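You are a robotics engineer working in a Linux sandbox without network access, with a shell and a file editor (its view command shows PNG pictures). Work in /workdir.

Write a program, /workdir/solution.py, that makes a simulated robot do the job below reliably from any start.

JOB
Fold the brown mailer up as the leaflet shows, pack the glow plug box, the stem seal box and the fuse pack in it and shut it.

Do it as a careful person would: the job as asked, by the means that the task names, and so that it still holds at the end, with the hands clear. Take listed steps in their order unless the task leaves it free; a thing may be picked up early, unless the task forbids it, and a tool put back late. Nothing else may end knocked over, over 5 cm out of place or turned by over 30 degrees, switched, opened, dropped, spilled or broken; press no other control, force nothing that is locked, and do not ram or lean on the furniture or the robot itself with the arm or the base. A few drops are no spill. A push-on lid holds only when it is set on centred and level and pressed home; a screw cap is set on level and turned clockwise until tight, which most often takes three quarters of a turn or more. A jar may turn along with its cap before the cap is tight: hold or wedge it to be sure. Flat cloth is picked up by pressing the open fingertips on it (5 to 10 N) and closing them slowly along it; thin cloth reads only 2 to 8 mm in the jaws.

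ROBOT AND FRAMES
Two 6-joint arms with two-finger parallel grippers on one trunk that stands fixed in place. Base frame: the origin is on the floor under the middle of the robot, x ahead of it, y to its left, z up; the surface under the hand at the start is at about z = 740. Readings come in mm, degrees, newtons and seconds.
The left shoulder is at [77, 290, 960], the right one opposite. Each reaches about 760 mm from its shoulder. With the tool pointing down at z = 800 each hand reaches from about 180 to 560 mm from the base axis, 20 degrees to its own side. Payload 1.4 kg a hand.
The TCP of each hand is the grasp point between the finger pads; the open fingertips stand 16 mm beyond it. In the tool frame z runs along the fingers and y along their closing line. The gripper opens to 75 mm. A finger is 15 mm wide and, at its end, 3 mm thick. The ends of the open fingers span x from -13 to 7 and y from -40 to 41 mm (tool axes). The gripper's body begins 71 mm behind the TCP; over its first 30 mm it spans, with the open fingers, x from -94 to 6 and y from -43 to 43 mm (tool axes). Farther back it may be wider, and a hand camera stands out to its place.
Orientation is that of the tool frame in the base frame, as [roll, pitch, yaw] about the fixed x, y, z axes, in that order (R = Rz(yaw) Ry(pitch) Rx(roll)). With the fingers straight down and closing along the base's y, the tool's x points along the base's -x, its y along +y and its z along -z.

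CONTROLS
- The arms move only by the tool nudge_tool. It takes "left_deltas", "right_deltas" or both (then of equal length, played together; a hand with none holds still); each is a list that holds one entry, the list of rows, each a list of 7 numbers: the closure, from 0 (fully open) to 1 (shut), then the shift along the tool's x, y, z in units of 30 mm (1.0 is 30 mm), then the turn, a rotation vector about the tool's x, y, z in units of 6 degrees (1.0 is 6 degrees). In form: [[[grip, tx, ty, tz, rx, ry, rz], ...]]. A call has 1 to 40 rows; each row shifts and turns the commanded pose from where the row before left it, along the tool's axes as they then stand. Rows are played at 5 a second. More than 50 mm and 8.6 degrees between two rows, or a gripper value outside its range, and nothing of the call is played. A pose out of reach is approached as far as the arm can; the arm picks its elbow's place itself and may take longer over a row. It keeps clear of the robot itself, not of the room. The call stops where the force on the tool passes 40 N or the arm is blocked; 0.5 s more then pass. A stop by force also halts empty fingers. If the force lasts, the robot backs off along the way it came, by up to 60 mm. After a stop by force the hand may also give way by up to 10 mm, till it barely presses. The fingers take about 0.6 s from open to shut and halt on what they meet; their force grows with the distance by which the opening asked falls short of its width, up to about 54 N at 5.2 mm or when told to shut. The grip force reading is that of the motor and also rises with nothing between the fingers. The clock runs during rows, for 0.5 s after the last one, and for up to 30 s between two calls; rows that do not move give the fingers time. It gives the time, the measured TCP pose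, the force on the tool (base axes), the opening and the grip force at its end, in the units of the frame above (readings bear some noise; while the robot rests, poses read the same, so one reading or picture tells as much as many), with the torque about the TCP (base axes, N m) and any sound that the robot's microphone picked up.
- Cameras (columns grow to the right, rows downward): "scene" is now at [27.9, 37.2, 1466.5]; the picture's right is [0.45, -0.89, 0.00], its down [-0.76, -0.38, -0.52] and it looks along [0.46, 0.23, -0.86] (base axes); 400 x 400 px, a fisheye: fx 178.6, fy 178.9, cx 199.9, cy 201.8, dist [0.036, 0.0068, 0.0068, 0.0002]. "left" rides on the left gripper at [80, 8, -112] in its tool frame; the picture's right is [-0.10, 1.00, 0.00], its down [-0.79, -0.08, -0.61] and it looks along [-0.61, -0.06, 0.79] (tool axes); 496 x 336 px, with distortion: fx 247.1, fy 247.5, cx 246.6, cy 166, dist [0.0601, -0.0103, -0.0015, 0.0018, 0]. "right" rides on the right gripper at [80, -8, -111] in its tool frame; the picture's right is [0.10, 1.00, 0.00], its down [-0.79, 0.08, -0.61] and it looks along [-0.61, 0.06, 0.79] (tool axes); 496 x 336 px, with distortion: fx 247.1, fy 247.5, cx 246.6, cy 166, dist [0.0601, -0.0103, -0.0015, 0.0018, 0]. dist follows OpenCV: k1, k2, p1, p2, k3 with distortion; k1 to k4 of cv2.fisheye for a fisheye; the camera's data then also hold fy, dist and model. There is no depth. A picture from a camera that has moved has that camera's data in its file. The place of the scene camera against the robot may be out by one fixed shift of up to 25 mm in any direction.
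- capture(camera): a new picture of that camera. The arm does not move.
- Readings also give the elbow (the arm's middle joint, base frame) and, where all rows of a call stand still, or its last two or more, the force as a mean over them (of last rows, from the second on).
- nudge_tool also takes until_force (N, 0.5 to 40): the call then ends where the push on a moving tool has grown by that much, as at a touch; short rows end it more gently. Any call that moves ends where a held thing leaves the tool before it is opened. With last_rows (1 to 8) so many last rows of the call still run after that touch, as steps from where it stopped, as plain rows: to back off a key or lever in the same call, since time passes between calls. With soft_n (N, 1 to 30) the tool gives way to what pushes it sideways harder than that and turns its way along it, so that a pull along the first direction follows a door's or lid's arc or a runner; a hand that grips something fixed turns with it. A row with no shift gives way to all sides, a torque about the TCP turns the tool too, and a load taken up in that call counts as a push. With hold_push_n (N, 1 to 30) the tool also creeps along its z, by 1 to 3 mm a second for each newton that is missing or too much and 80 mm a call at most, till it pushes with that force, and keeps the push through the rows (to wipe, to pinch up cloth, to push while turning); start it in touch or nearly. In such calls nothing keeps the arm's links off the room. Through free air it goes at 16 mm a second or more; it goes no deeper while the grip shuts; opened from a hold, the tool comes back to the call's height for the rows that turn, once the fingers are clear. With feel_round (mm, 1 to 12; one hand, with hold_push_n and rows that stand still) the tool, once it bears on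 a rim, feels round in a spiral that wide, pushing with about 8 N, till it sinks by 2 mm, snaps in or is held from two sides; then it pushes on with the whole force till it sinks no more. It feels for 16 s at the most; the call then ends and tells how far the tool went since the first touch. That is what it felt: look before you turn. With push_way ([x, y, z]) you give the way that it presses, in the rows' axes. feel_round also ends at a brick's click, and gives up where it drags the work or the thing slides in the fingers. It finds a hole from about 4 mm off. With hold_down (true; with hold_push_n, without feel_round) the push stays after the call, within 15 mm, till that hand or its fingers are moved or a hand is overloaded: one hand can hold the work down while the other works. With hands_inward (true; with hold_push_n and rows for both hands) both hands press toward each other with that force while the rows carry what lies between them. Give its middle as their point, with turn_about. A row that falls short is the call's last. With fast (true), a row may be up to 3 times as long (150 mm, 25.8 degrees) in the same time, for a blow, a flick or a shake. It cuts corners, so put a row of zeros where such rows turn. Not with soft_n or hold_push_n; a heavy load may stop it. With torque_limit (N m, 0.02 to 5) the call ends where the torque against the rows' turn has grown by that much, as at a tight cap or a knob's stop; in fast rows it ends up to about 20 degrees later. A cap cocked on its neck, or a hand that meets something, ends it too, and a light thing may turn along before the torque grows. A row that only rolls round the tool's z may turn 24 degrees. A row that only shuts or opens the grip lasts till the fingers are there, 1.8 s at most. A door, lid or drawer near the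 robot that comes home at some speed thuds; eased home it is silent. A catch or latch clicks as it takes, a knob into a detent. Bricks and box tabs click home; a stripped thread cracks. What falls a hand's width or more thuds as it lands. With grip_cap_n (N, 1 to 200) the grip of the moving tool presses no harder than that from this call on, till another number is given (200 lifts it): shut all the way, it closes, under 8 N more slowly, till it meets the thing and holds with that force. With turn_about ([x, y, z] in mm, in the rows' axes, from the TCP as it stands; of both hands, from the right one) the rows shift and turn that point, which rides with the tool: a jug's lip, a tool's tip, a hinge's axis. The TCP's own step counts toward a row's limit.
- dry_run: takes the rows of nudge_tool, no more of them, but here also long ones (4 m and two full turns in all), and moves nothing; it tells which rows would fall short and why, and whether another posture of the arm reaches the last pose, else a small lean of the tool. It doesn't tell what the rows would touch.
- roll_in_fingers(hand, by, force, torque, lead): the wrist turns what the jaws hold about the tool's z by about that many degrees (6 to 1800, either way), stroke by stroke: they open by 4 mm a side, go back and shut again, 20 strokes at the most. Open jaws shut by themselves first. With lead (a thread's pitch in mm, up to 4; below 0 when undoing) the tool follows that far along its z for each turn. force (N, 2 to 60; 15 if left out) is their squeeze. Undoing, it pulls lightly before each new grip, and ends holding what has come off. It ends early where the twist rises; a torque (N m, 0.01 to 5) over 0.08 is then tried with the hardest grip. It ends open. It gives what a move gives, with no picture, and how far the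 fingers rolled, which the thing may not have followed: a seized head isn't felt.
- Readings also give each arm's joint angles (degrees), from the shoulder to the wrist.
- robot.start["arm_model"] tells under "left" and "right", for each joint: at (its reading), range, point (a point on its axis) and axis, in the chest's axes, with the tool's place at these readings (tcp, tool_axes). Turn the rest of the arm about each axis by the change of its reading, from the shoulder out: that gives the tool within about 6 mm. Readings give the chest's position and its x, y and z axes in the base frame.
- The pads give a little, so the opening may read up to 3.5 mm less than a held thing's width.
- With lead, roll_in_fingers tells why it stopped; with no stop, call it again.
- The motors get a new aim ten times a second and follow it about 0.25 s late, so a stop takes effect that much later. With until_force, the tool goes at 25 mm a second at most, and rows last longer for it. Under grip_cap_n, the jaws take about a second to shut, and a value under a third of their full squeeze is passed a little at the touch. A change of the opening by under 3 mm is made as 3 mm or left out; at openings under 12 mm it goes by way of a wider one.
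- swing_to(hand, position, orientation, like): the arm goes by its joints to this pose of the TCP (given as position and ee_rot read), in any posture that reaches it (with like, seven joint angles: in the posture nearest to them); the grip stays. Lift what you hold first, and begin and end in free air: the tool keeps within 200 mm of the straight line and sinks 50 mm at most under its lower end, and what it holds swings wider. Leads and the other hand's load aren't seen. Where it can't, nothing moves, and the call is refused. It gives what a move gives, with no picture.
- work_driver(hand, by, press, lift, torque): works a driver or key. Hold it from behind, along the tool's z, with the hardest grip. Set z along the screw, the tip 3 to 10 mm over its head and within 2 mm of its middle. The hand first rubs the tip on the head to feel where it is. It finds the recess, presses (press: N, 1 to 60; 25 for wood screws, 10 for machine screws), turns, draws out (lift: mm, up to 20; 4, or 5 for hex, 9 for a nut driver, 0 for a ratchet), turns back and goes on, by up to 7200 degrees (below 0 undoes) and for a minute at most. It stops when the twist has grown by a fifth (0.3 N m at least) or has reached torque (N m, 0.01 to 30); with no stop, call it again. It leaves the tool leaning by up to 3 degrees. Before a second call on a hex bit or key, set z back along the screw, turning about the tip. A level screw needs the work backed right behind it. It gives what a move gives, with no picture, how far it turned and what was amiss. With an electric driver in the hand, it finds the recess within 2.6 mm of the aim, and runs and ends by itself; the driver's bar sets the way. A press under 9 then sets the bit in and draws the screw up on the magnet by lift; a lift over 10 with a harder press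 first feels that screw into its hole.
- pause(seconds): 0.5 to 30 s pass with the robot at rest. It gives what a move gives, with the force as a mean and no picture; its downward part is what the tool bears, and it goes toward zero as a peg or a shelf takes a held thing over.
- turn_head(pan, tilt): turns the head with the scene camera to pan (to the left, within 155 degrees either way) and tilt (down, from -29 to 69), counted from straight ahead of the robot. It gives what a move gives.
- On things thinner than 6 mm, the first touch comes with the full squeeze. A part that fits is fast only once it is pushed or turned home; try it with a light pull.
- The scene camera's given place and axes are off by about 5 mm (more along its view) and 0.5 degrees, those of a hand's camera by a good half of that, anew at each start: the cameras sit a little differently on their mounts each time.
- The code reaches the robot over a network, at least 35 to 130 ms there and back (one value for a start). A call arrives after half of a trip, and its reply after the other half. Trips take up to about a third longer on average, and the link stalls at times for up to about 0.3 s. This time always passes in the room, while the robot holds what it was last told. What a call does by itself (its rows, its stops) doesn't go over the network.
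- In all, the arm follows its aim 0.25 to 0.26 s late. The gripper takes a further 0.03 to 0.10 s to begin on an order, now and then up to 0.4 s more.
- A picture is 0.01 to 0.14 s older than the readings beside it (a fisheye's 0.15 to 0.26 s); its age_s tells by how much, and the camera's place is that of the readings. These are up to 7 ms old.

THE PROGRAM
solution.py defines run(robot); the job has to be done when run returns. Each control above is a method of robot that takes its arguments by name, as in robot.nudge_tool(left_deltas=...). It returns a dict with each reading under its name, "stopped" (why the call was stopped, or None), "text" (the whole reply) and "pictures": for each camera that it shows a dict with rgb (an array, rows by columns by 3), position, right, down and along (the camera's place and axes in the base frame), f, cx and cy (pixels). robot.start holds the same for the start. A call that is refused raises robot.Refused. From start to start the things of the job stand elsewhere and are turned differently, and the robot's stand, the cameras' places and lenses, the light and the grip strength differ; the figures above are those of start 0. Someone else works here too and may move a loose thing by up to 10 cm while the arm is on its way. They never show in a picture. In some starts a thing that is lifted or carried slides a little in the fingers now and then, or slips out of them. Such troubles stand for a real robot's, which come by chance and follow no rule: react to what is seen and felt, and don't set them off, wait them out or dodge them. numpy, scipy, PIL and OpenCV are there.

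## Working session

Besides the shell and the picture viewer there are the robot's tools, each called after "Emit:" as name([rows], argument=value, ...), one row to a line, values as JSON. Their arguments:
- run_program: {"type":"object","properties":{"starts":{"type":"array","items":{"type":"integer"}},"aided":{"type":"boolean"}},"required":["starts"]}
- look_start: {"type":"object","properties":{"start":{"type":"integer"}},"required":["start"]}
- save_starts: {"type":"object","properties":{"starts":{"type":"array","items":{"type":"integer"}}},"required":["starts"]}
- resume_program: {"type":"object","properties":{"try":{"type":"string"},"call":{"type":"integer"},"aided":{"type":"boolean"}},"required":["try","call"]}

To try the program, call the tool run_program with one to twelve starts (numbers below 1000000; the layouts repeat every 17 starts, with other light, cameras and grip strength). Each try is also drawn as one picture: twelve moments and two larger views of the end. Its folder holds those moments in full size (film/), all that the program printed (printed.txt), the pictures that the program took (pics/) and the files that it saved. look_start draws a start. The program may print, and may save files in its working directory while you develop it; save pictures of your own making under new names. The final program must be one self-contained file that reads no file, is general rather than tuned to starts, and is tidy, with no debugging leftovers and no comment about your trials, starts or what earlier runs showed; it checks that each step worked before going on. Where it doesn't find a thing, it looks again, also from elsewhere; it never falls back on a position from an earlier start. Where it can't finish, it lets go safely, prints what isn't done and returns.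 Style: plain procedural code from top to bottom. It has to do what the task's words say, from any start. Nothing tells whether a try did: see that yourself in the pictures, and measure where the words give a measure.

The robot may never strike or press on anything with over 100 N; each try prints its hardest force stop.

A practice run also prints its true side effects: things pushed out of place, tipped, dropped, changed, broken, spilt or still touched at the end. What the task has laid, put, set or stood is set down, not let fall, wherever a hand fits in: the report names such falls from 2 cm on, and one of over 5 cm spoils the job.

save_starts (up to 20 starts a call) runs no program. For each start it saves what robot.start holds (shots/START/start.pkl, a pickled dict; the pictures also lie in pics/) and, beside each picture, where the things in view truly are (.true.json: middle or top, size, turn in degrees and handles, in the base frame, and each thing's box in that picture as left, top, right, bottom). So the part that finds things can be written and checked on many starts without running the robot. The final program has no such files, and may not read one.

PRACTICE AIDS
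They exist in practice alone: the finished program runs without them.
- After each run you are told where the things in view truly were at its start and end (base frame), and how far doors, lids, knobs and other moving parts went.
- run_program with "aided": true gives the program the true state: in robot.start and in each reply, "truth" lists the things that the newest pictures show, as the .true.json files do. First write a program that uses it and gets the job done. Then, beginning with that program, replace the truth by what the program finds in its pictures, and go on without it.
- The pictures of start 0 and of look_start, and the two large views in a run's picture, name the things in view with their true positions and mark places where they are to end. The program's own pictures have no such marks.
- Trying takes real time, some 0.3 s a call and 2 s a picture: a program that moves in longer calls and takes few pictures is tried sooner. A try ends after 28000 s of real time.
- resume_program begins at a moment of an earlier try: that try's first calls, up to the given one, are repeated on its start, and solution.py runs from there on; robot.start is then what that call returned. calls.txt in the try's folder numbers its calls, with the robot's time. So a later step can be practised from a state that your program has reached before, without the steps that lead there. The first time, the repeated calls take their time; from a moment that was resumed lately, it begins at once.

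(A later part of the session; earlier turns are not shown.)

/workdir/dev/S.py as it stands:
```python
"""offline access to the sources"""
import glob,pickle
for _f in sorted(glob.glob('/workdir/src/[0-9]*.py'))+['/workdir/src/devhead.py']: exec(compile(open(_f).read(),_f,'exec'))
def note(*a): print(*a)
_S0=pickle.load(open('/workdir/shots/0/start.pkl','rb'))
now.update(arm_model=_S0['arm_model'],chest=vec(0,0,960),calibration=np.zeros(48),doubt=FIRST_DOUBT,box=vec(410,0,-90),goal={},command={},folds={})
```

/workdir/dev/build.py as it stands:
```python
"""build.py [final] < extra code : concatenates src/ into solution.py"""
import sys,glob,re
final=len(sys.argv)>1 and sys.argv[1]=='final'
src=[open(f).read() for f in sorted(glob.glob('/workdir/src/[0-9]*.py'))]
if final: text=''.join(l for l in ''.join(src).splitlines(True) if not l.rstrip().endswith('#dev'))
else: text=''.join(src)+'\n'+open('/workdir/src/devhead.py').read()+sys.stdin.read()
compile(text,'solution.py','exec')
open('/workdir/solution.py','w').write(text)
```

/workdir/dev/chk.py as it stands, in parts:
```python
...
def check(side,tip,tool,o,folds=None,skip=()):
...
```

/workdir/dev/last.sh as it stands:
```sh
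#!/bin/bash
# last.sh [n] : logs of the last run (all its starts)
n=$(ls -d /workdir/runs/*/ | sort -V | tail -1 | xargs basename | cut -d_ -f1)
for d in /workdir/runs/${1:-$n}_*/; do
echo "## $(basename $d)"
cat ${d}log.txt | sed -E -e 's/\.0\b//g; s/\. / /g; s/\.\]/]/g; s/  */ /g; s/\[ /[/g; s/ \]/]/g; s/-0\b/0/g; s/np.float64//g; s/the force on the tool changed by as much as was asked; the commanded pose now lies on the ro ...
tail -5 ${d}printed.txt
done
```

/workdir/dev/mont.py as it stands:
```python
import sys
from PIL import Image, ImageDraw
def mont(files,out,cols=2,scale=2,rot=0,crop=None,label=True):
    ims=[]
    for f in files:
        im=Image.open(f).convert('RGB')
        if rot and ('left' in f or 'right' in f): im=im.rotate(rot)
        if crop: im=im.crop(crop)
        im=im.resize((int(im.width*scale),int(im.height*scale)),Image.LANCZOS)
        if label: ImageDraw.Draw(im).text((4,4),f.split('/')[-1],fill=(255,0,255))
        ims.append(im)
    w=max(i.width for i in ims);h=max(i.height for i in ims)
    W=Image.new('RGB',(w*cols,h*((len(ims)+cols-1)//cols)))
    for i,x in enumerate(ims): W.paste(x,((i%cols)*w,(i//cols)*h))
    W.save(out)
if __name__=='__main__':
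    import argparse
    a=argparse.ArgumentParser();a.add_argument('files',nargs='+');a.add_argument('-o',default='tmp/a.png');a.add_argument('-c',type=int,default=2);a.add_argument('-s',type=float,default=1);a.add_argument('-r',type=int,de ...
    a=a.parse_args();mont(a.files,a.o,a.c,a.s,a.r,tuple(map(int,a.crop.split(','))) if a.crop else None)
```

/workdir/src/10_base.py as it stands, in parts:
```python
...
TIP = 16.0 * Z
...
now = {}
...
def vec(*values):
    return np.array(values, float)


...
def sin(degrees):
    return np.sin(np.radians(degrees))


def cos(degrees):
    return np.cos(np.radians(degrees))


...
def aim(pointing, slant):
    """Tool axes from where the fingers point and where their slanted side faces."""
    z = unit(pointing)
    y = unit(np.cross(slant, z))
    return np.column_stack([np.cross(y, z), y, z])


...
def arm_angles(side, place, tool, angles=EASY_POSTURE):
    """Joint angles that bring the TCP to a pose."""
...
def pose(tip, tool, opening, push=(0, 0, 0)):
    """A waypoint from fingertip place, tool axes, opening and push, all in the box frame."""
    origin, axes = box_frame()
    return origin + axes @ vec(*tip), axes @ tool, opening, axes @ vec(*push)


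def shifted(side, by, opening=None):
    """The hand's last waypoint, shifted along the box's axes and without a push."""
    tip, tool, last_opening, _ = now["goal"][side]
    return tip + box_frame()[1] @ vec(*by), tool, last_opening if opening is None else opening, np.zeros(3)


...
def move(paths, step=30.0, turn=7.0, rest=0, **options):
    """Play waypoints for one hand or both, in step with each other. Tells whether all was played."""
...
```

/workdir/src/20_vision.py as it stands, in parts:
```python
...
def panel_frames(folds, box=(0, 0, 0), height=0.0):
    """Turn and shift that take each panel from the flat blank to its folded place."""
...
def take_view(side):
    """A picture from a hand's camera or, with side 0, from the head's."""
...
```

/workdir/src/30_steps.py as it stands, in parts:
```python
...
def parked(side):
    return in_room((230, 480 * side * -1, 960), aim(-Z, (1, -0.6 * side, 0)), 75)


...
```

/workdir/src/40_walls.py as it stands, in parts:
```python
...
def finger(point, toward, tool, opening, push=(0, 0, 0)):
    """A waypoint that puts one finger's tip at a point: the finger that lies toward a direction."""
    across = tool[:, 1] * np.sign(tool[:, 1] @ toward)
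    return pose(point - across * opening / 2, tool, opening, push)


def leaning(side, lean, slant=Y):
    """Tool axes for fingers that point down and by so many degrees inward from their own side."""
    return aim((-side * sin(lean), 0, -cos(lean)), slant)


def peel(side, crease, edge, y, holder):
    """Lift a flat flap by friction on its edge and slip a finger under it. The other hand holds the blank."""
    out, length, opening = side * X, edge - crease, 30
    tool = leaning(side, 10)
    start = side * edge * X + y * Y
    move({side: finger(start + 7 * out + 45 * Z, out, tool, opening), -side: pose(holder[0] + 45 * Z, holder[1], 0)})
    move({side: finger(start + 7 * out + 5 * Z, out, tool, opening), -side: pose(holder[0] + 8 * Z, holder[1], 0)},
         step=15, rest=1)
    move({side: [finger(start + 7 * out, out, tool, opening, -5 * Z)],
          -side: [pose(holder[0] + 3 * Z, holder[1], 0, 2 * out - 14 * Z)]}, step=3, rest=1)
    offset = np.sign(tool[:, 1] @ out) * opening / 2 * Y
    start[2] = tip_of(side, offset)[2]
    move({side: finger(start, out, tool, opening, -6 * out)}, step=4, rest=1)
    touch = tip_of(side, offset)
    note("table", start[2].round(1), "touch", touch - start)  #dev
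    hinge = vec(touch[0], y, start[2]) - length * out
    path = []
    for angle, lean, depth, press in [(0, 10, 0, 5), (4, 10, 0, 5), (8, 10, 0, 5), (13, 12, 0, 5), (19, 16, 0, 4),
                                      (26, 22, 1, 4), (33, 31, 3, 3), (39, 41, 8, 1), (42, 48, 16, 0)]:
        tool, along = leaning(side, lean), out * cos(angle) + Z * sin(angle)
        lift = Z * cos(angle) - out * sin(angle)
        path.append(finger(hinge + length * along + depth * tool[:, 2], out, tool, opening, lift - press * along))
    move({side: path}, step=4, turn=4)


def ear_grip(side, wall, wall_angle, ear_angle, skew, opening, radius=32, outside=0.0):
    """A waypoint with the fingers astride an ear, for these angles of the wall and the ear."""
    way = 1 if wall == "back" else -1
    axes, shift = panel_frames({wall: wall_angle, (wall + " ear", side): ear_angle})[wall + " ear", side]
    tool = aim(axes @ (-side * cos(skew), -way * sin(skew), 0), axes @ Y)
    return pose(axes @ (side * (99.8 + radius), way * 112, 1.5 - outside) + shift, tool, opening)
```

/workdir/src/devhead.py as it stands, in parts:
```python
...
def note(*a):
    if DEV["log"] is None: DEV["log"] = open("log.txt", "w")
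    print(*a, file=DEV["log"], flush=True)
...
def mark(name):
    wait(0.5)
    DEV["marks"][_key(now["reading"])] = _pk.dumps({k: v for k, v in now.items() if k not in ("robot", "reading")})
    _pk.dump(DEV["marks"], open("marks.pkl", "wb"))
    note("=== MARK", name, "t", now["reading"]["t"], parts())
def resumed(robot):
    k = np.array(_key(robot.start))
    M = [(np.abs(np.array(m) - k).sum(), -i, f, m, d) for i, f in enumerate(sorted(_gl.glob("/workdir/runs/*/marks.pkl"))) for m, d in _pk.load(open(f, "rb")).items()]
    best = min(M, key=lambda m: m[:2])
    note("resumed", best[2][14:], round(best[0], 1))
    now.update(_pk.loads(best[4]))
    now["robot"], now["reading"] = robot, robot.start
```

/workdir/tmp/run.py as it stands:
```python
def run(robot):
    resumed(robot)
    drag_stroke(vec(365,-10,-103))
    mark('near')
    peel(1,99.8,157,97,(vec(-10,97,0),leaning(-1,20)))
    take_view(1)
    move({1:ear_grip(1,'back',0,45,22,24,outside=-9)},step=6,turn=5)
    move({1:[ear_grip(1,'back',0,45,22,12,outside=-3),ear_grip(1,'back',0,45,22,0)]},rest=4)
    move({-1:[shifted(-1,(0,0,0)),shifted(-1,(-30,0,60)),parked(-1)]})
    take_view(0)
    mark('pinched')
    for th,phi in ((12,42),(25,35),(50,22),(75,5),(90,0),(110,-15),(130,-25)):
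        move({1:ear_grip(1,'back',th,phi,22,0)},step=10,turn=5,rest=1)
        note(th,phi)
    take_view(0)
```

```bash
cd /workdir && dev/last.sh
```

```text
## 027_start0
resumed 025_start0/marks.pkl 0.4
80 drag_stroke l[-121 -21 16] e[-2 -5 3] F[0 0 -1] o0 r[122 12 16] e[3 -4 3] F[0 -1 0] o0 | box(417,-22,-92) 
81 drag_stroke l[-123 -20 1] e[-4 -4 -2] F[0 1 -8] o0 r[123 14 2] e[4 -2 -1] F[-1 1 -6] o0 | box(417,-22,-92) 
84 drag_stroke l[-133 -49 0] e[-6 -8 -3] F[1 -5 -11] o0 r[115 -49 2] e[2 5 -1] F[-2 -7 -13] o0 | box(381,-14,-97) 
88 drag_stroke l[-491 -202 220] e[1 1 0] F[-2 3 2] o75 r[467 -162 220] e[0 1 0] F[1 1 2] o75 | box(380,-14,-97) 
measured [374.6 -11 -97.3] {} 221 of 370
=== MARK near t 89.2 box(380,-14,-97) 
94 peel r[152 96 49] e[3 -1 1] F[-2 5 -1] o30 l[-9 103 46] e[1 6 1] F[2 3 0] o0 | box(380,-14,-97) 
95 peel r[151 97 10] e[2 0 2] F[0 0 -2] o30 l[-11 96 10] e[-1 -1 2] F[1 2 -1] o0 | box(380,-14,-97) 
97 peel r[151 98 2] e[2 1 -1] F[0 0 -1] o30 l[-12 95 0] e[-2 -2 -3] F[3 6 -11] o0 | box(380,-14,-97) 
98 peel r[138 99 4] e[-4 2 2] F[-6 1 -1] o30 | box(380,-14,-97) 
table 0.6 touch [-4.5 1.9 1.8]
102 peel r[116 96 41] e[0 -1 3] F[1 1 -1] o30 | box(380,-14,-97) 
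104 run r[112 122 28] e[-4 10 -2] F[0 2 -1] o24 | box(380,-14,-97) 
106 run r[121 113 27] e[-1 1 3] F[0 0 0] o0 | box(380,-14,-97) 
111 run l[-469 -204 218] e[0 2 -2] F[-2 1 2] o75 | box(380,-14,-97) 
=== MARK pinched t 112.4 box(380,-14,-97) 
114 run r[124 103 32] e[1 -4 -1] F[1 -5 2] o0 | box(380,-14,-97) 
12 42
115 run r[128 97 37] e[2 -3 -3] F[1 -6 2] o0 | box(380,-14,-97) 
25 35
117 run r[131 82 45] e[1 -2 -2] F[0 -3 2] o0 | box(380,-14,-97) 
50 22
119 run r[134 65 51] e[2 -7 0] F[0 0 -7] o0 | box(380,-14,-97) 
75 5
121 run r[134 46 54] e[2 -15 2] F[1 1 -15] o0 | box(380,-14,-97) 
90 0
123 run r[130 53 55] e[-1 1 3] F[1 3 -2] o0 | box(380,-14,-97) 
110 -15
125 run r[125 40 50] e[-4 1 1] F[0 -3 3] o0 | box(380,-14,-97) 
130 -25
```

```bash
cd /workdir/dev && cat > t.py <<'E'
from chk import *
def eg(side,wall,th,phi,be,sl,box,o=4,back=88,r=32):
    now['box']=vec(*box);sy=1 if wall=='back' else -1
    f={'back':back,wall:th,(wall+' ear',side):phi};R,t=panel_frames(f)[wall+' ear',side]
    er,eh=R@(side*X),R@(sy*Y);tip=R@vec(side*(100+r),sy*112,1.5)+t
    T=aim(-cos(be)*er-sin(be)*eh,sl*eh)
    p,TT,_,_=pose(tip,T,o)
    o=check(side,tip,T,o,f,skip=[(wall+' ear',side),wall])
    print(wall,side,th,phi,be,box,arm_angles(side,p-TT@TIP,TT).round(),'m',o['m'],'z',o['z'],'x',o['x'],[h for h in o['hits'] if wall+' ear' not in h[1]][:1])
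for th,phi in ((0,48),(30,42),(60,30),(70,20)): eg(1,'back',th,phi,20,1,(380,-10,-100))
for box in ((380,-10,-100),(380,-10,-90),(400,-10,-110)):
  for th in (60,70,100,135): eg(-1,'back',th,0,50,-1,box,30 if th<80 else 4,r=22)
for be in (10,20):
  for th,phi in ((0,50),(30,50),(50,45),(65,40)): eg(1,'front',th,phi,be,-1,(440,-10,-85))
for th,box in ((65,(440,-10,-85)),(100,(400,-10,-85)),(120,(380,-10,-80)),(130,(380,-10,-80))): eg(-1,'front',th,0,50,-1,box,30 if th<80 else 4,r=28)
E
python3 t.py
```

```text
back 1 0 48 20 (380, -10, -100) [ 3. 74. 48. 73. 46. -0.] m 15 z 26 x 387 [(31, 'wing+', 'tip-')]
back 1 30 42 20 (380, -10, -100) [  4.  41. 101.  22.  48.  -1.] m 46 z 60 x 323 [(28, 'wing+', 'fin-')]
back 1 60 30 20 (380, -10, -100) [  4.  29. 132. -19.  43. -12.] m 41 z 29 x 298 [(18, 'wing+', 'fin-')]
back 1 70 20 20 (380, -10, -100) [  1.  31. 134. -24.  34. -24.] m 32 z 5 x 317 [(12, 'wing+', 'fin-')]
back -1 60 0 50 (380, -10, -100) [  7.  97.   3. 112.  51.  87.] m -99 z 22 x 470 [(16, 'wing-', 'body')]
back -1 70 0 50 (380, -10, -100) [ 7. 73. 47. 81. 51. 87.] m 7 z 32 x 459 [(16, 'wing-', 'body')]
back -1 100 0 50 (380, -10, -100) [  7.  45. 101.  26.  49.  86.] m 32 z 42 x 395 [(14, 'wing-', 'fin-')]
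back -1 135 0 50 (380, -10, -100) [  6.  43. 135. -41.  47.  86.] m 32 z 5 x 286 [(2, 'inner-', 'body')]
back -1 60 0 50 (380, -10, -90) [ 5. 69. 59. 78. 48. 95.] m 10 z 22 x 428 [(16, 'wing-', 'body')]
back -1 70 0 50 (380, -10, -90) [ 5. 58. 77. 60. 49. 96.] m 22 z 32 x 418 [(16, 'wing-', 'body')]
back -1 100 0 50 (380, -10, -90) [  6.  37. 118.  10.  51.  98.] m 20 z 42 x 368 [(14, 'wing-', 'fin-')]
back -1 135 0 50 (380, -10, -90) [  8.  42. 148. -59.  56.  97.] m 21 z 5 x 248 [(2, 'inner-', 'body')]
back -1 60 0 50 (400, -10, -110) [ 10.  99.  -1. 117.  55.  81.] m -99 z 22 x 509 [(16, 'wing-', 'body')]
back -1 70 0 50 (400, -10, -110) [ 10.  97.   0. 110.  54.  79.] m -99 z 32 x 500 [(16, 'wing-', 'body')]
back -1 100 0 50 (400, -10, -110) [ 8. 59. 73. 48. 49. 74.] m 40 z 42 x 436 [(14, 'wing-', 'fin-')]
back -1 135 0 50 (400, -10, -110) [  5.  48. 115. -17.  41.  74.] m 39 z 5 x 332 [(2, 'inner-', 'body')]
front 1 0 50 10 (440, -10, -85) [  8.  29. 132.   4.  51.  12.] m 43 z 43 x 212 [(47, 'outer+', 'tip-')]
front 1 30 50 10 (440, -10, -85) [ 7. 48. 95. 53. 50. 11.] m 35 z 45 x 284 [(36, 'wing+', 'body')]
front 1 50 45 10 (440, -10, -85) [ 5. 67. 68. 81. 46. 10.] m 7 z 16 x 341 [(13, 'inner+', 'body')]
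front 1 65 40 10 (440, -10, -85) [  3.  84.  45. 102.  42.  10.] m -14 z -5 x 380 [(0, 'inner+', 'fin-')]
front 1 0 50 20 (440, -10, -85) [  8.  24. 144. -15.  54.  20.] m 31 z 41 x 194 [(47, 'outer+', 'tip-')]
front 1 30 50 20 (440, -10, -85) [  7.  38. 108.  36.  53.  19.] m 51 z 60 x 258 [(48, 'outer+', 'tip-')]
front 1 50 45 20 (440, -10, -85) [ 5. 55. 84. 63. 48. 19.] m 25 z 35 x 315 [(27, 'back ear+', 'body')]
front 1 65 40 20 (440, -10, -85) [ 4. 69. 65. 82. 45. 20.] m 6 z 14 x 360 [(11, 'inner+', 'body')]
front -1 65 0 50 (440, -10, -85) [ 11.  27. 156. -37.  58. 107.] m 11 z 27 x 221 [(47, 'front', 'fin-')]
front -1 100 0 50 (400, -10, -85) [  7.  30. 132.  18.  49. 106.] m 12 z 42 x 283 [(39, 'inner-', 'body')]
front -1 120 0 50 (380, -10, -80) [  6.  38. 125.  33.  44. 111.] m 7 z 22 x 263 [(11, 'wing-', 'cam')]
front -1 130 0 50 (380, -10, -80) [  5.  46. 114.  47.  41. 107.] m 11 z 11 x 274 [(0, 'wing-', 'cam')]
```

```bash
cd /workdir && python3 - <<'E'
s=open('src/40_walls.py').read()
s=s.replace("finger(start + 7 * out, out, tool, opening, -5 * Z)","finger(start + 7 * out - Z, out, tool, opening, -9 * Z)")
s=s.replace("move({side: finger(start, out, tool, opening, -6 * out)}, step=4, rest=1)","move({side: [finger(start + 7 * out, out, tool, opening, -2 * Z), finger(start, out, tool, opening, -7 * out - 2 * Z)]},\n         step=2, rest=1)")
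a=s.index("def ear_grip")
s=s[:a]+'''def ear_grip(side, wall, wall_angle, ear_angle, skew, slant, opening, radius=30, outside=0.0, back_off=0.0):
    """A waypoint with the fingers astride an ear, for these angles of the wall and the ear."""
    way = 1 if wall == "back" else -1
    axes, shift = panel_frames({wall: wall_angle, (wall + " ear", side): ear_angle})[wall + " ear", side]
    tool = aim(axes @ (-side * cos(skew), -way * sin(skew), 0), axes @ Y * way * slant)
    return pose(axes @ (side * (99.8 + radius), way * 112, 1.5 - outside) + shift - back_off * tool[:, 2], tool, opening)
'''
open('src/40_walls.py','w').write(s)
E
python3 dev/build.py <<'E'
def run(robot):
    resumed(robot)
    peel(1,99.8,157,97,(vec(-10,97,0),leaning(-1,20)))
    take_view(1)
    move({1:ear_grip(1,'back',0,45,18,1,24,outside=-9)},step=6,turn=5)
    move({1:[ear_grip(1,'back',0,45,18,1,12,outside=-3),ear_grip(1,'back',0,45,18,1,0)]},rest=4)
    move({-1:[shifted(-1,(0,0,0)),shifted(-1,(-30,0,60)),parked(-1)]})
    take_view(0)
    mark('pinched')
    for th,phi in ((12,45),(30,42),(45,36),(60,30)):
        move({1:ear_grip(1,'back',th,phi,18,1,0)},step=10,turn=5,rest=1)
        note(th,phi)
    take_view(0)
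E
grep -n pause runs/027_start0/calls.txt
```

```text
44:44 76.2 s pause
50:50 89.2 s pause
61:61 112.4 s pause
```

Emit:
resume_program(try="027_start0", call=50, aided=true)

```text
start 0: the program ran to its end; ended at 120 s after 16 calls; force stops 0; side effects: none; picture: runs/028_start0/film.png
truly, at the start (base frame, mm): brown mailer middle [425.0, 25.0, 741.0], turned -102.0 degrees; glow plug box middle [462.0, 378.0, 748.0], turned -87.0 degrees; brown mailer inside top [428.0, 24.0, 743.0], turned -102.0 degrees; stem seal box middle [365.0, -343.0, 748.0], turned 170.0 degrees; fuse pack middle [514.0, -360.0, 748.0], turned 35.0 degrees; brown mailer right inner wall middle [380.0, -190.0, 741.0], turned to 0.0 degrees (shut 90.0, open 0.0); brown mailer right wall top middle [388.0, -151.0, 741.0], turned to 0.0 degrees (shut 90.0, open 0.0); brown mailer left front ear middle [356.0, 170.0, 741.0], turned to -0.0 degrees (shut 90.0, open 0.0); brown mailer front wall middle [329.0, 45.0, 741.0], turned to 0.0 degrees (shut 90.0, open 0.0); brown mailer right outer wall middle [396.0, -112.0, 741.0], turned to 0.0 degrees (shut 90.0, open 0.0); brown mailer right front ear middle [304.0, -80.0, 741.0], turned to -0.0 degrees (shut 90.0, open 0.0); brown mailer left outer wall middle [453.0, 162.0, 741.0], turned to 0.0 degrees (shut 90.0, open 0.0); brown mailer right back ear middle [493.0, -120.0, 741.0], turned to 0.0 degrees (shut 90.0, open 0.0); brown mailer left wall top middle [461.0, 201.0, 741.0], turned to 0.0 degrees (shut 90.0, open 0.0); brown mailer left inner wall middle [469.0, 239.0, 741.0], turned to 0.0 degrees (shut 90.0, open 0.0); brown mailer left back ear middle [545.0, 130.0, 741.0], turned to 0.0 degrees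 (shut 90.0, open 0.0)
truly, at the end (base frame, mm): brown mailer middle [380.0, -14.0, 742.0], turned -97.0 degrees; glow plug box middle [462.0, 378.0, 748.0], turned -87.0 degrees; brown mailer inside top [384.0, -14.0, 743.0], turned -97.0 degrees; stem seal box middle [365.0, -343.0, 748.0], turned 170.0 degrees; brown mailer right back ear middle [460.0, -153.0, 743.0], turned to 2.4 degrees (shut 90.0, open 0.0); brown mailer right outer wall middle [363.0, -153.0, 742.0], turned to -0.0 degrees (shut 90.0, open 0.0); brown mailer right wall top middle [358.0, -192.0, 742.0], turned to 0.1 degrees (shut 90.0, open 0.0); brown mailer right inner wall middle [353.0, -231.0, 742.0], turned to 0.0 degrees (shut 90.0, open 0.0); brown mailer right lid wing middle [558.0, -157.0, 742.0], turned to 0.0 degrees (shut 90.0, open 0.0); brown mailer back wall middle [478.0, -26.0, 741.0], turned to -0.0 degrees (shut 90.0, open 0.0); brown mailer right front ear middle [268.0, -128.0, 742.0], turned to 0.0 degrees (shut 90.0, open 0.0); brown mailer lid middle [573.0, -38.0, 742.0], turned to 0.0 degrees (shut 90.0, open 0.0); brown mailer front wall middle [283.0, -1.0, 742.0], turned to 0.0 degrees (shut 90.0, open 0.0); brown mailer tuck flap middle [665.0, -50.0, 742.0], turned to -0.0 degrees (shut 90.0, open 0.0); brown mailer left back ear middle [492.0, 101.0, 742.0], turned to 0.0 degrees (shut 90.0, open 0.0); brown mailer left outer wall middle [398.0, 125.0, 742.0], turned to -0.0 degrees (shut 90.0, open 0.0)
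truly, parts that move: brown mailer right inner wall turns from 90 (shut) to 0 (open) degrees: 0 at the start, 0 to 0 on the way, 0 at the end; brown mailer right wall top turns from 90 (shut) to 0 (open) degrees: 0 at the start, 0 to 0.1 on the way, 0.1 at the end; brown mailer left front ear turns from 90 (shut) to 0 (open) degrees: -0 at the start, -0 to -0 on the way, 0 at the end; brown mailer front wall turns from 90 (shut) to 0 (open) degrees: 0 at the start, 0 to 0 on the way, 0 at the end; brown mailer right outer wall turns from 90 (shut) to 0 (open) degrees: 0 at the start, 0 to 0 on the way, -0 at the end; brown mailer right front ear turns from 90 (shut) to 0 (open) degrees: -0 at the start, -0 to -0 on the way, 0 at the end; brown mailer left outer wall turns from 90 (shut) to 0 (open) degrees: 0 at the start, 0 to 0 on the way, -0 at the end; brown mailer right back ear turns from 90 (shut) to 0 (open) degrees: 0 at the start, 0 to 2.4 on the way, 2.4 at the end
```

```bash
cd /workdir && dev/last.sh
```

```text
## 028_start0
resumed 027_start0/marks.pkl 0.7
94 peel r[152 96 49] e[3 -1 1] F[-1 3 0] o30 l[-9 103 46] e[1 6 1] F[1 5 0] o0 | box(380,-14,-97) 
95 peel r[150 96 10] e[1 -1 2] F[-1 1 -2] o30 l[-11 96 10] e[-1 -1 2] F[0 0 -2] o0 | box(380,-14,-97) 
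97 peel r[153 97 1] e[4 0 -1] F[-2 3 -8] o30 l[-12 96 0] e[-2 -1 -3] F[3 5 -11] o0 | box(380,-14,-97) 
99 peel r[137 98 2] e[-5 1 1] F[-7 4 -3] o30 | box(380,-14,-97) 
table -1.7 touch [-5 0.9 1]
103 peel r[116 96 40] e[0 -1 3] F[0 0 -1] o30 | box(380,-14,-97) Rbe=2
105 run r[111 120 30] e[-3 8 1] F[1 6 -3] o24 | box(380,-14,-97) Rbe=2
106 run r[119 113 27] e[-2 1 4] F[0 6 -1] o0 | box(380,-14,-97) Rbe=2
112 run l[-468 -204 218] e[0 2 -2] F[-3 2 1] o75 | box(380,-14,-97) Rbe=2
=== MARK pinched t 113.3 box(380,-14,-97) Rbe=2
115 run r[121 104 32] e[0 -3 -1] F[-1 -5 2] o0 | box(380,-14,-97) Rbe=2
12 45
116 run r[121 91 44] e[-1 -4 0] F[0 -3 2] o0 | box(380,-14,-97) Rbe=2
30 42
118 run r[126 82 47] e[2 -3 -3] F[1 -3 2] o0 | box(380,-14,-97) Rbe=2
45 36
120 run r[127 71 50] e[1 -2 -3] F[1 -1 3] o0 | box(380,-14,-97) Rbe=2
60 30
```

```bash
cd /workdir && python3 - <<'E'
s=open('src/40_walls.py').read()
s=s.replace("-7 * out - 2 * Z","-10 * out - 2 * Z").replace("2 * out - 14 * Z","3 * out - 17 * Z")
s=s.replace('''[(0, 10, 0, 5), (4, 10, 0, 5), (8, 10, 0, 5), (13, 12, 0, 5), (19, 16, 0, 4),
                                      (26, 22, 1, 4), (33, 31, 3, 3), (39, 41, 8, 1), (42, 48, 16, 0)]''','''[(0, 10, 0, 10), (4, 10, 0, 10), (8, 10, 0, 10), (13, 12, 0, 10), (19, 16, 0, 9),
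                                      (26, 22, 0, 8), (33, 31, 1, 6), (39, 41, 6, 3), (42, 48, 16, 0)]''')
s=s.replace("    hinge = vec(touch","    take_view(side)  #dev\n    hinge = vec(touch")
s=s.replace("    move({side: path}, step=4, turn=4)","    for p in path:  #dev\n        move({side: p}, step=4, turn=4)  #dev\n        take_view(side)  #dev")
open('src/40_walls.py','w').write(s)
s=open('solution.py').read()
open('tmp/run.py','w').write(s[s.rindex('def run('):])
E
python3 dev/build.py < tmp/run.py
```

```text
(no output)
```

Emit:
resume_program(try="027_start0", call=50, aided=true)

```text
start 0: the program ran to its end; ended at 126 s after 34 calls; force stops 0; side effects: none; picture: runs/029_start0/film.png
truly, at the start (base frame, mm): brown mailer middle [425.0, 25.0, 741.0], turned -102.0 degrees; glow plug box middle [462.0, 378.0, 748.0], turned -87.0 degrees; brown mailer inside top [428.0, 24.0, 743.0], turned -102.0 degrees; stem seal box middle [365.0, -343.0, 748.0], turned 170.0 degrees; fuse pack middle [514.0, -360.0, 748.0], turned 35.0 degrees; brown mailer right inner wall middle [380.0, -190.0, 741.0], turned to 0.0 degrees (shut 90.0, open 0.0); brown mailer right wall top middle [388.0, -151.0, 741.0], turned to 0.0 degrees (shut 90.0, open 0.0); brown mailer left front ear middle [356.0, 170.0, 741.0], turned to -0.0 degrees (shut 90.0, open 0.0); brown mailer front wall middle [329.0, 45.0, 741.0], turned to 0.0 degrees (shut 90.0, open 0.0); brown mailer right outer wall middle [396.0, -112.0, 741.0], turned to 0.0 degrees (shut 90.0, open 0.0); brown mailer right front ear middle [304.0, -80.0, 741.0], turned to -0.0 degrees (shut 90.0, open 0.0); brown mailer left outer wall middle [453.0, 162.0, 741.0], turned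 to 0.0 degrees (shut 90.0, open 0.0); brown mailer right back ear middle [493.0, -120.0, 741.0], turned to 0.0 degrees (shut 90.0, open 0.0); brown mailer left wall top middle [461.0, 201.0, 741.0], turned to 0.0 degrees (shut 90.0, open 0.0); brown mailer left inner wall middle [469.0, 239.0, 741.0], turned to 0.0 degrees (shut 90.0, open 0.0); brown mailer left back ear middle [545.0, 130.0, 741.0], turned to 0.0 degrees (shut 90.0, open 0.0)
truly, at the end (base frame, mm): brown mailer middle [381.0, -12.0, 742.0], turned -97.0 degrees; glow plug box middle [462.0, 378.0, 748.0], turned -87.0 degrees; brown mailer inside top [385.0, -12.0, 743.0], turned -97.0 degrees; stem seal box middle [365.0, -343.0, 748.0], turned 170.0 degrees; brown mailer right back ear middle [461.0, -151.0, 743.0], turned to 3.0 degrees (shut 90.0, open 0.0); brown mailer right outer wall middle [363.0, -151.0, 742.0], turned to -0.0 degrees (shut 90.0, open 0.0); brown mailer right wall top middle [358.0, -190.0, 742.0], turned to 0.1 degrees (shut 90.0, open 0.0); brown mailer right inner wall middle [353.0, -229.0, 742.0], turned to 0.0 degrees (shut 90.0, open 0.0); brown mailer right lid wing middle [559.0, -155.0, 742.0], turned to 0.0 degrees (shut 90.0, open 0.0); brown mailer back wall middle [478.0, -24.0, 741.0], turned to -0.0 degrees (shut 90.0, open 0.0); brown mailer right front ear middle [269.0, -126.0, 742.0], turned to 0.0 degrees (shut 90.0, open 0.0); brown mailer lid middle [574.0, -36.0, 742.0], turned to 0.0 degrees (shut 90.0, open 0.0); brown mailer front wall middle [284.0, 1.0, 742.0], turned to 0.0 degrees (shut 90.0, open 0.0); brown mailer tuck flap middle [666.0, -48.0, 742.0], turned to -0.0 degrees (shut 90.0, open 0.0); brown mailer left back ear middle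 [493.0, 103.0, 742.0], turned to 0.0 degrees (shut 90.0, open 0.0); brown mailer left outer wall middle [399.0, 127.0, 742.0], turned to -0.0 degrees (shut 90.0, open 0.0)
truly, parts that move: brown mailer right inner wall turns from 90 (shut) to 0 (open) degrees: 0 at the start, 0 to 0 on the way, 0 at the end; brown mailer right wall top turns from 90 (shut) to 0 (open) degrees: 0 at the start, 0 to 0.1 on the way, 0.1 at the end; brown mailer left front ear turns from 90 (shut) to 0 (open) degrees: -0 at the start, -0 to -0 on the way, 0 at the end; brown mailer front wall turns from 90 (shut) to 0 (open) degrees: 0 at the start, 0 to 0 on the way, 0 at the end; brown mailer right outer wall turns from 90 (shut) to 0 (open) degrees: 0 at the start, 0 to 0 on the way, -0 at the end; brown mailer right front ear turns from 90 (shut) to 0 (open) degrees: -0 at the start, -0 to -0 on the way, 0 at the end; brown mailer left outer wall turns from 90 (shut) to 0 (open) degrees: 0 at the start, 0 to 0 on the way, -0 at the end; brown mailer right back ear turns from 90 (shut) to 0 (open) degrees: 0 at the start, 0 to 18.5 on the way, 3 at the end
```

```bash
cd /workdir && dev/last.sh; d=$(ls -d runs/*/ | sort -V | tail -1); python3 dev/mont.py $(ls $d/pics/*right.png | head -12) -c 4 -s 1.6 --crop 150,60,350,220 -o tmp/a.png
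```

```text
## 029_start0
resumed 027_start0/marks.pkl 0.7
94 peel r[151 98 49] e[2 1 1] F[-1 3 0] o30 l[-10 102 46] e[0 5 1] F[1 6 0] o0 | box(380,-14,-97) 
95 peel r[151 96 10] e[1 -1 2] F[-1 0 -2] o30 l[-12 95 10] e[-2 -2 2] F[0 0 -2] o0 | box(380,-14,-97) 
97 peel r[153 97 1] e[3 0 -1] F[0 2 -8] o30 l[-13 95 -1] e[-3 -2 -4] F[4 6 -14] o0 | box(380,-14,-97) 
99 peel r[136 98 2] e[-6 1 2] F[-10 5 -4] o30 | box(380,-14,-97) 
table -1.7 touch [-6 1.2 1.1]
100 peel r[134 98 2] e[-2 1 1] F[-12 4 -2] o31 | box(381,-12,-97) 
101 peel r[134 98 4] e[-2 1 -1] F[-11 4 0] o31 | box(381,-12,-97) 
102 peel r[134 99 5] e[-2 2 -4] F[-10 0 2] o31 | box(381,-12,-97) Rbe=2
103 peel r[134 99 10] e[-1 2 -5] F[-6 -5 1] o30 | box(381,-12,-97) Rbe=6
104 peel r[134 99 17] e[0 2 -4] F[-5 -5 1] o30 | box(381,-12,-97) Rbe=13
105 peel r[133 99 24] e[2 2 -5] F[-3 -4 1] o30 | box(381,-12,-97) Rbe=18
106 peel r[122 97 36] e[-6 0 0] F[1 -4 1] o30 | box(381,-12,-97) Rbe=3
108 peel r[122 97 41] e[-1 0 2] F[1 0 -2] o30 | box(381,-12,-97) Rbe=3
109 peel r[114 96 40] e[0 -1 3] F[0 0 -2] o30 | box(381,-12,-97) Rbe=3
111 run r[111 121 29] e[-3 9 0] F[-1 6 -2] o24 | box(381,-12,-97) Rbe=3
112 run r[118 113 25] e[-3 1 3] F[1 7 -3] o0 | box(381,-12,-97) Rbe=3
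118 run l[-468 -202 220] e[1 4 0] F[-2 2 1] o75 | box(381,-12,-97) Rbe=3
=== MARK pinched t 119.3 box(381,-12,-97) Rbe=3
121 run r[121 104 32] e[0 -2 -1] F[0 -5 3] o0 | box(381,-12,-97) Rbe=3
12 45
122 run r[122 92 44] e[0 -4 0] F[0 -5 2] o0 | box(381,-12,-97) Rbe=3
30 42
124 run r[125 82 48] e[1 -3 -2] F[0 -3 2] o0 | box(381,-12,-97) Rbe=3
45 36
126 run r[127 71 50] e[1 -2 -3] F[1 -3 3] o0 | box(381,-12,-97) Rbe=3
60 30
```

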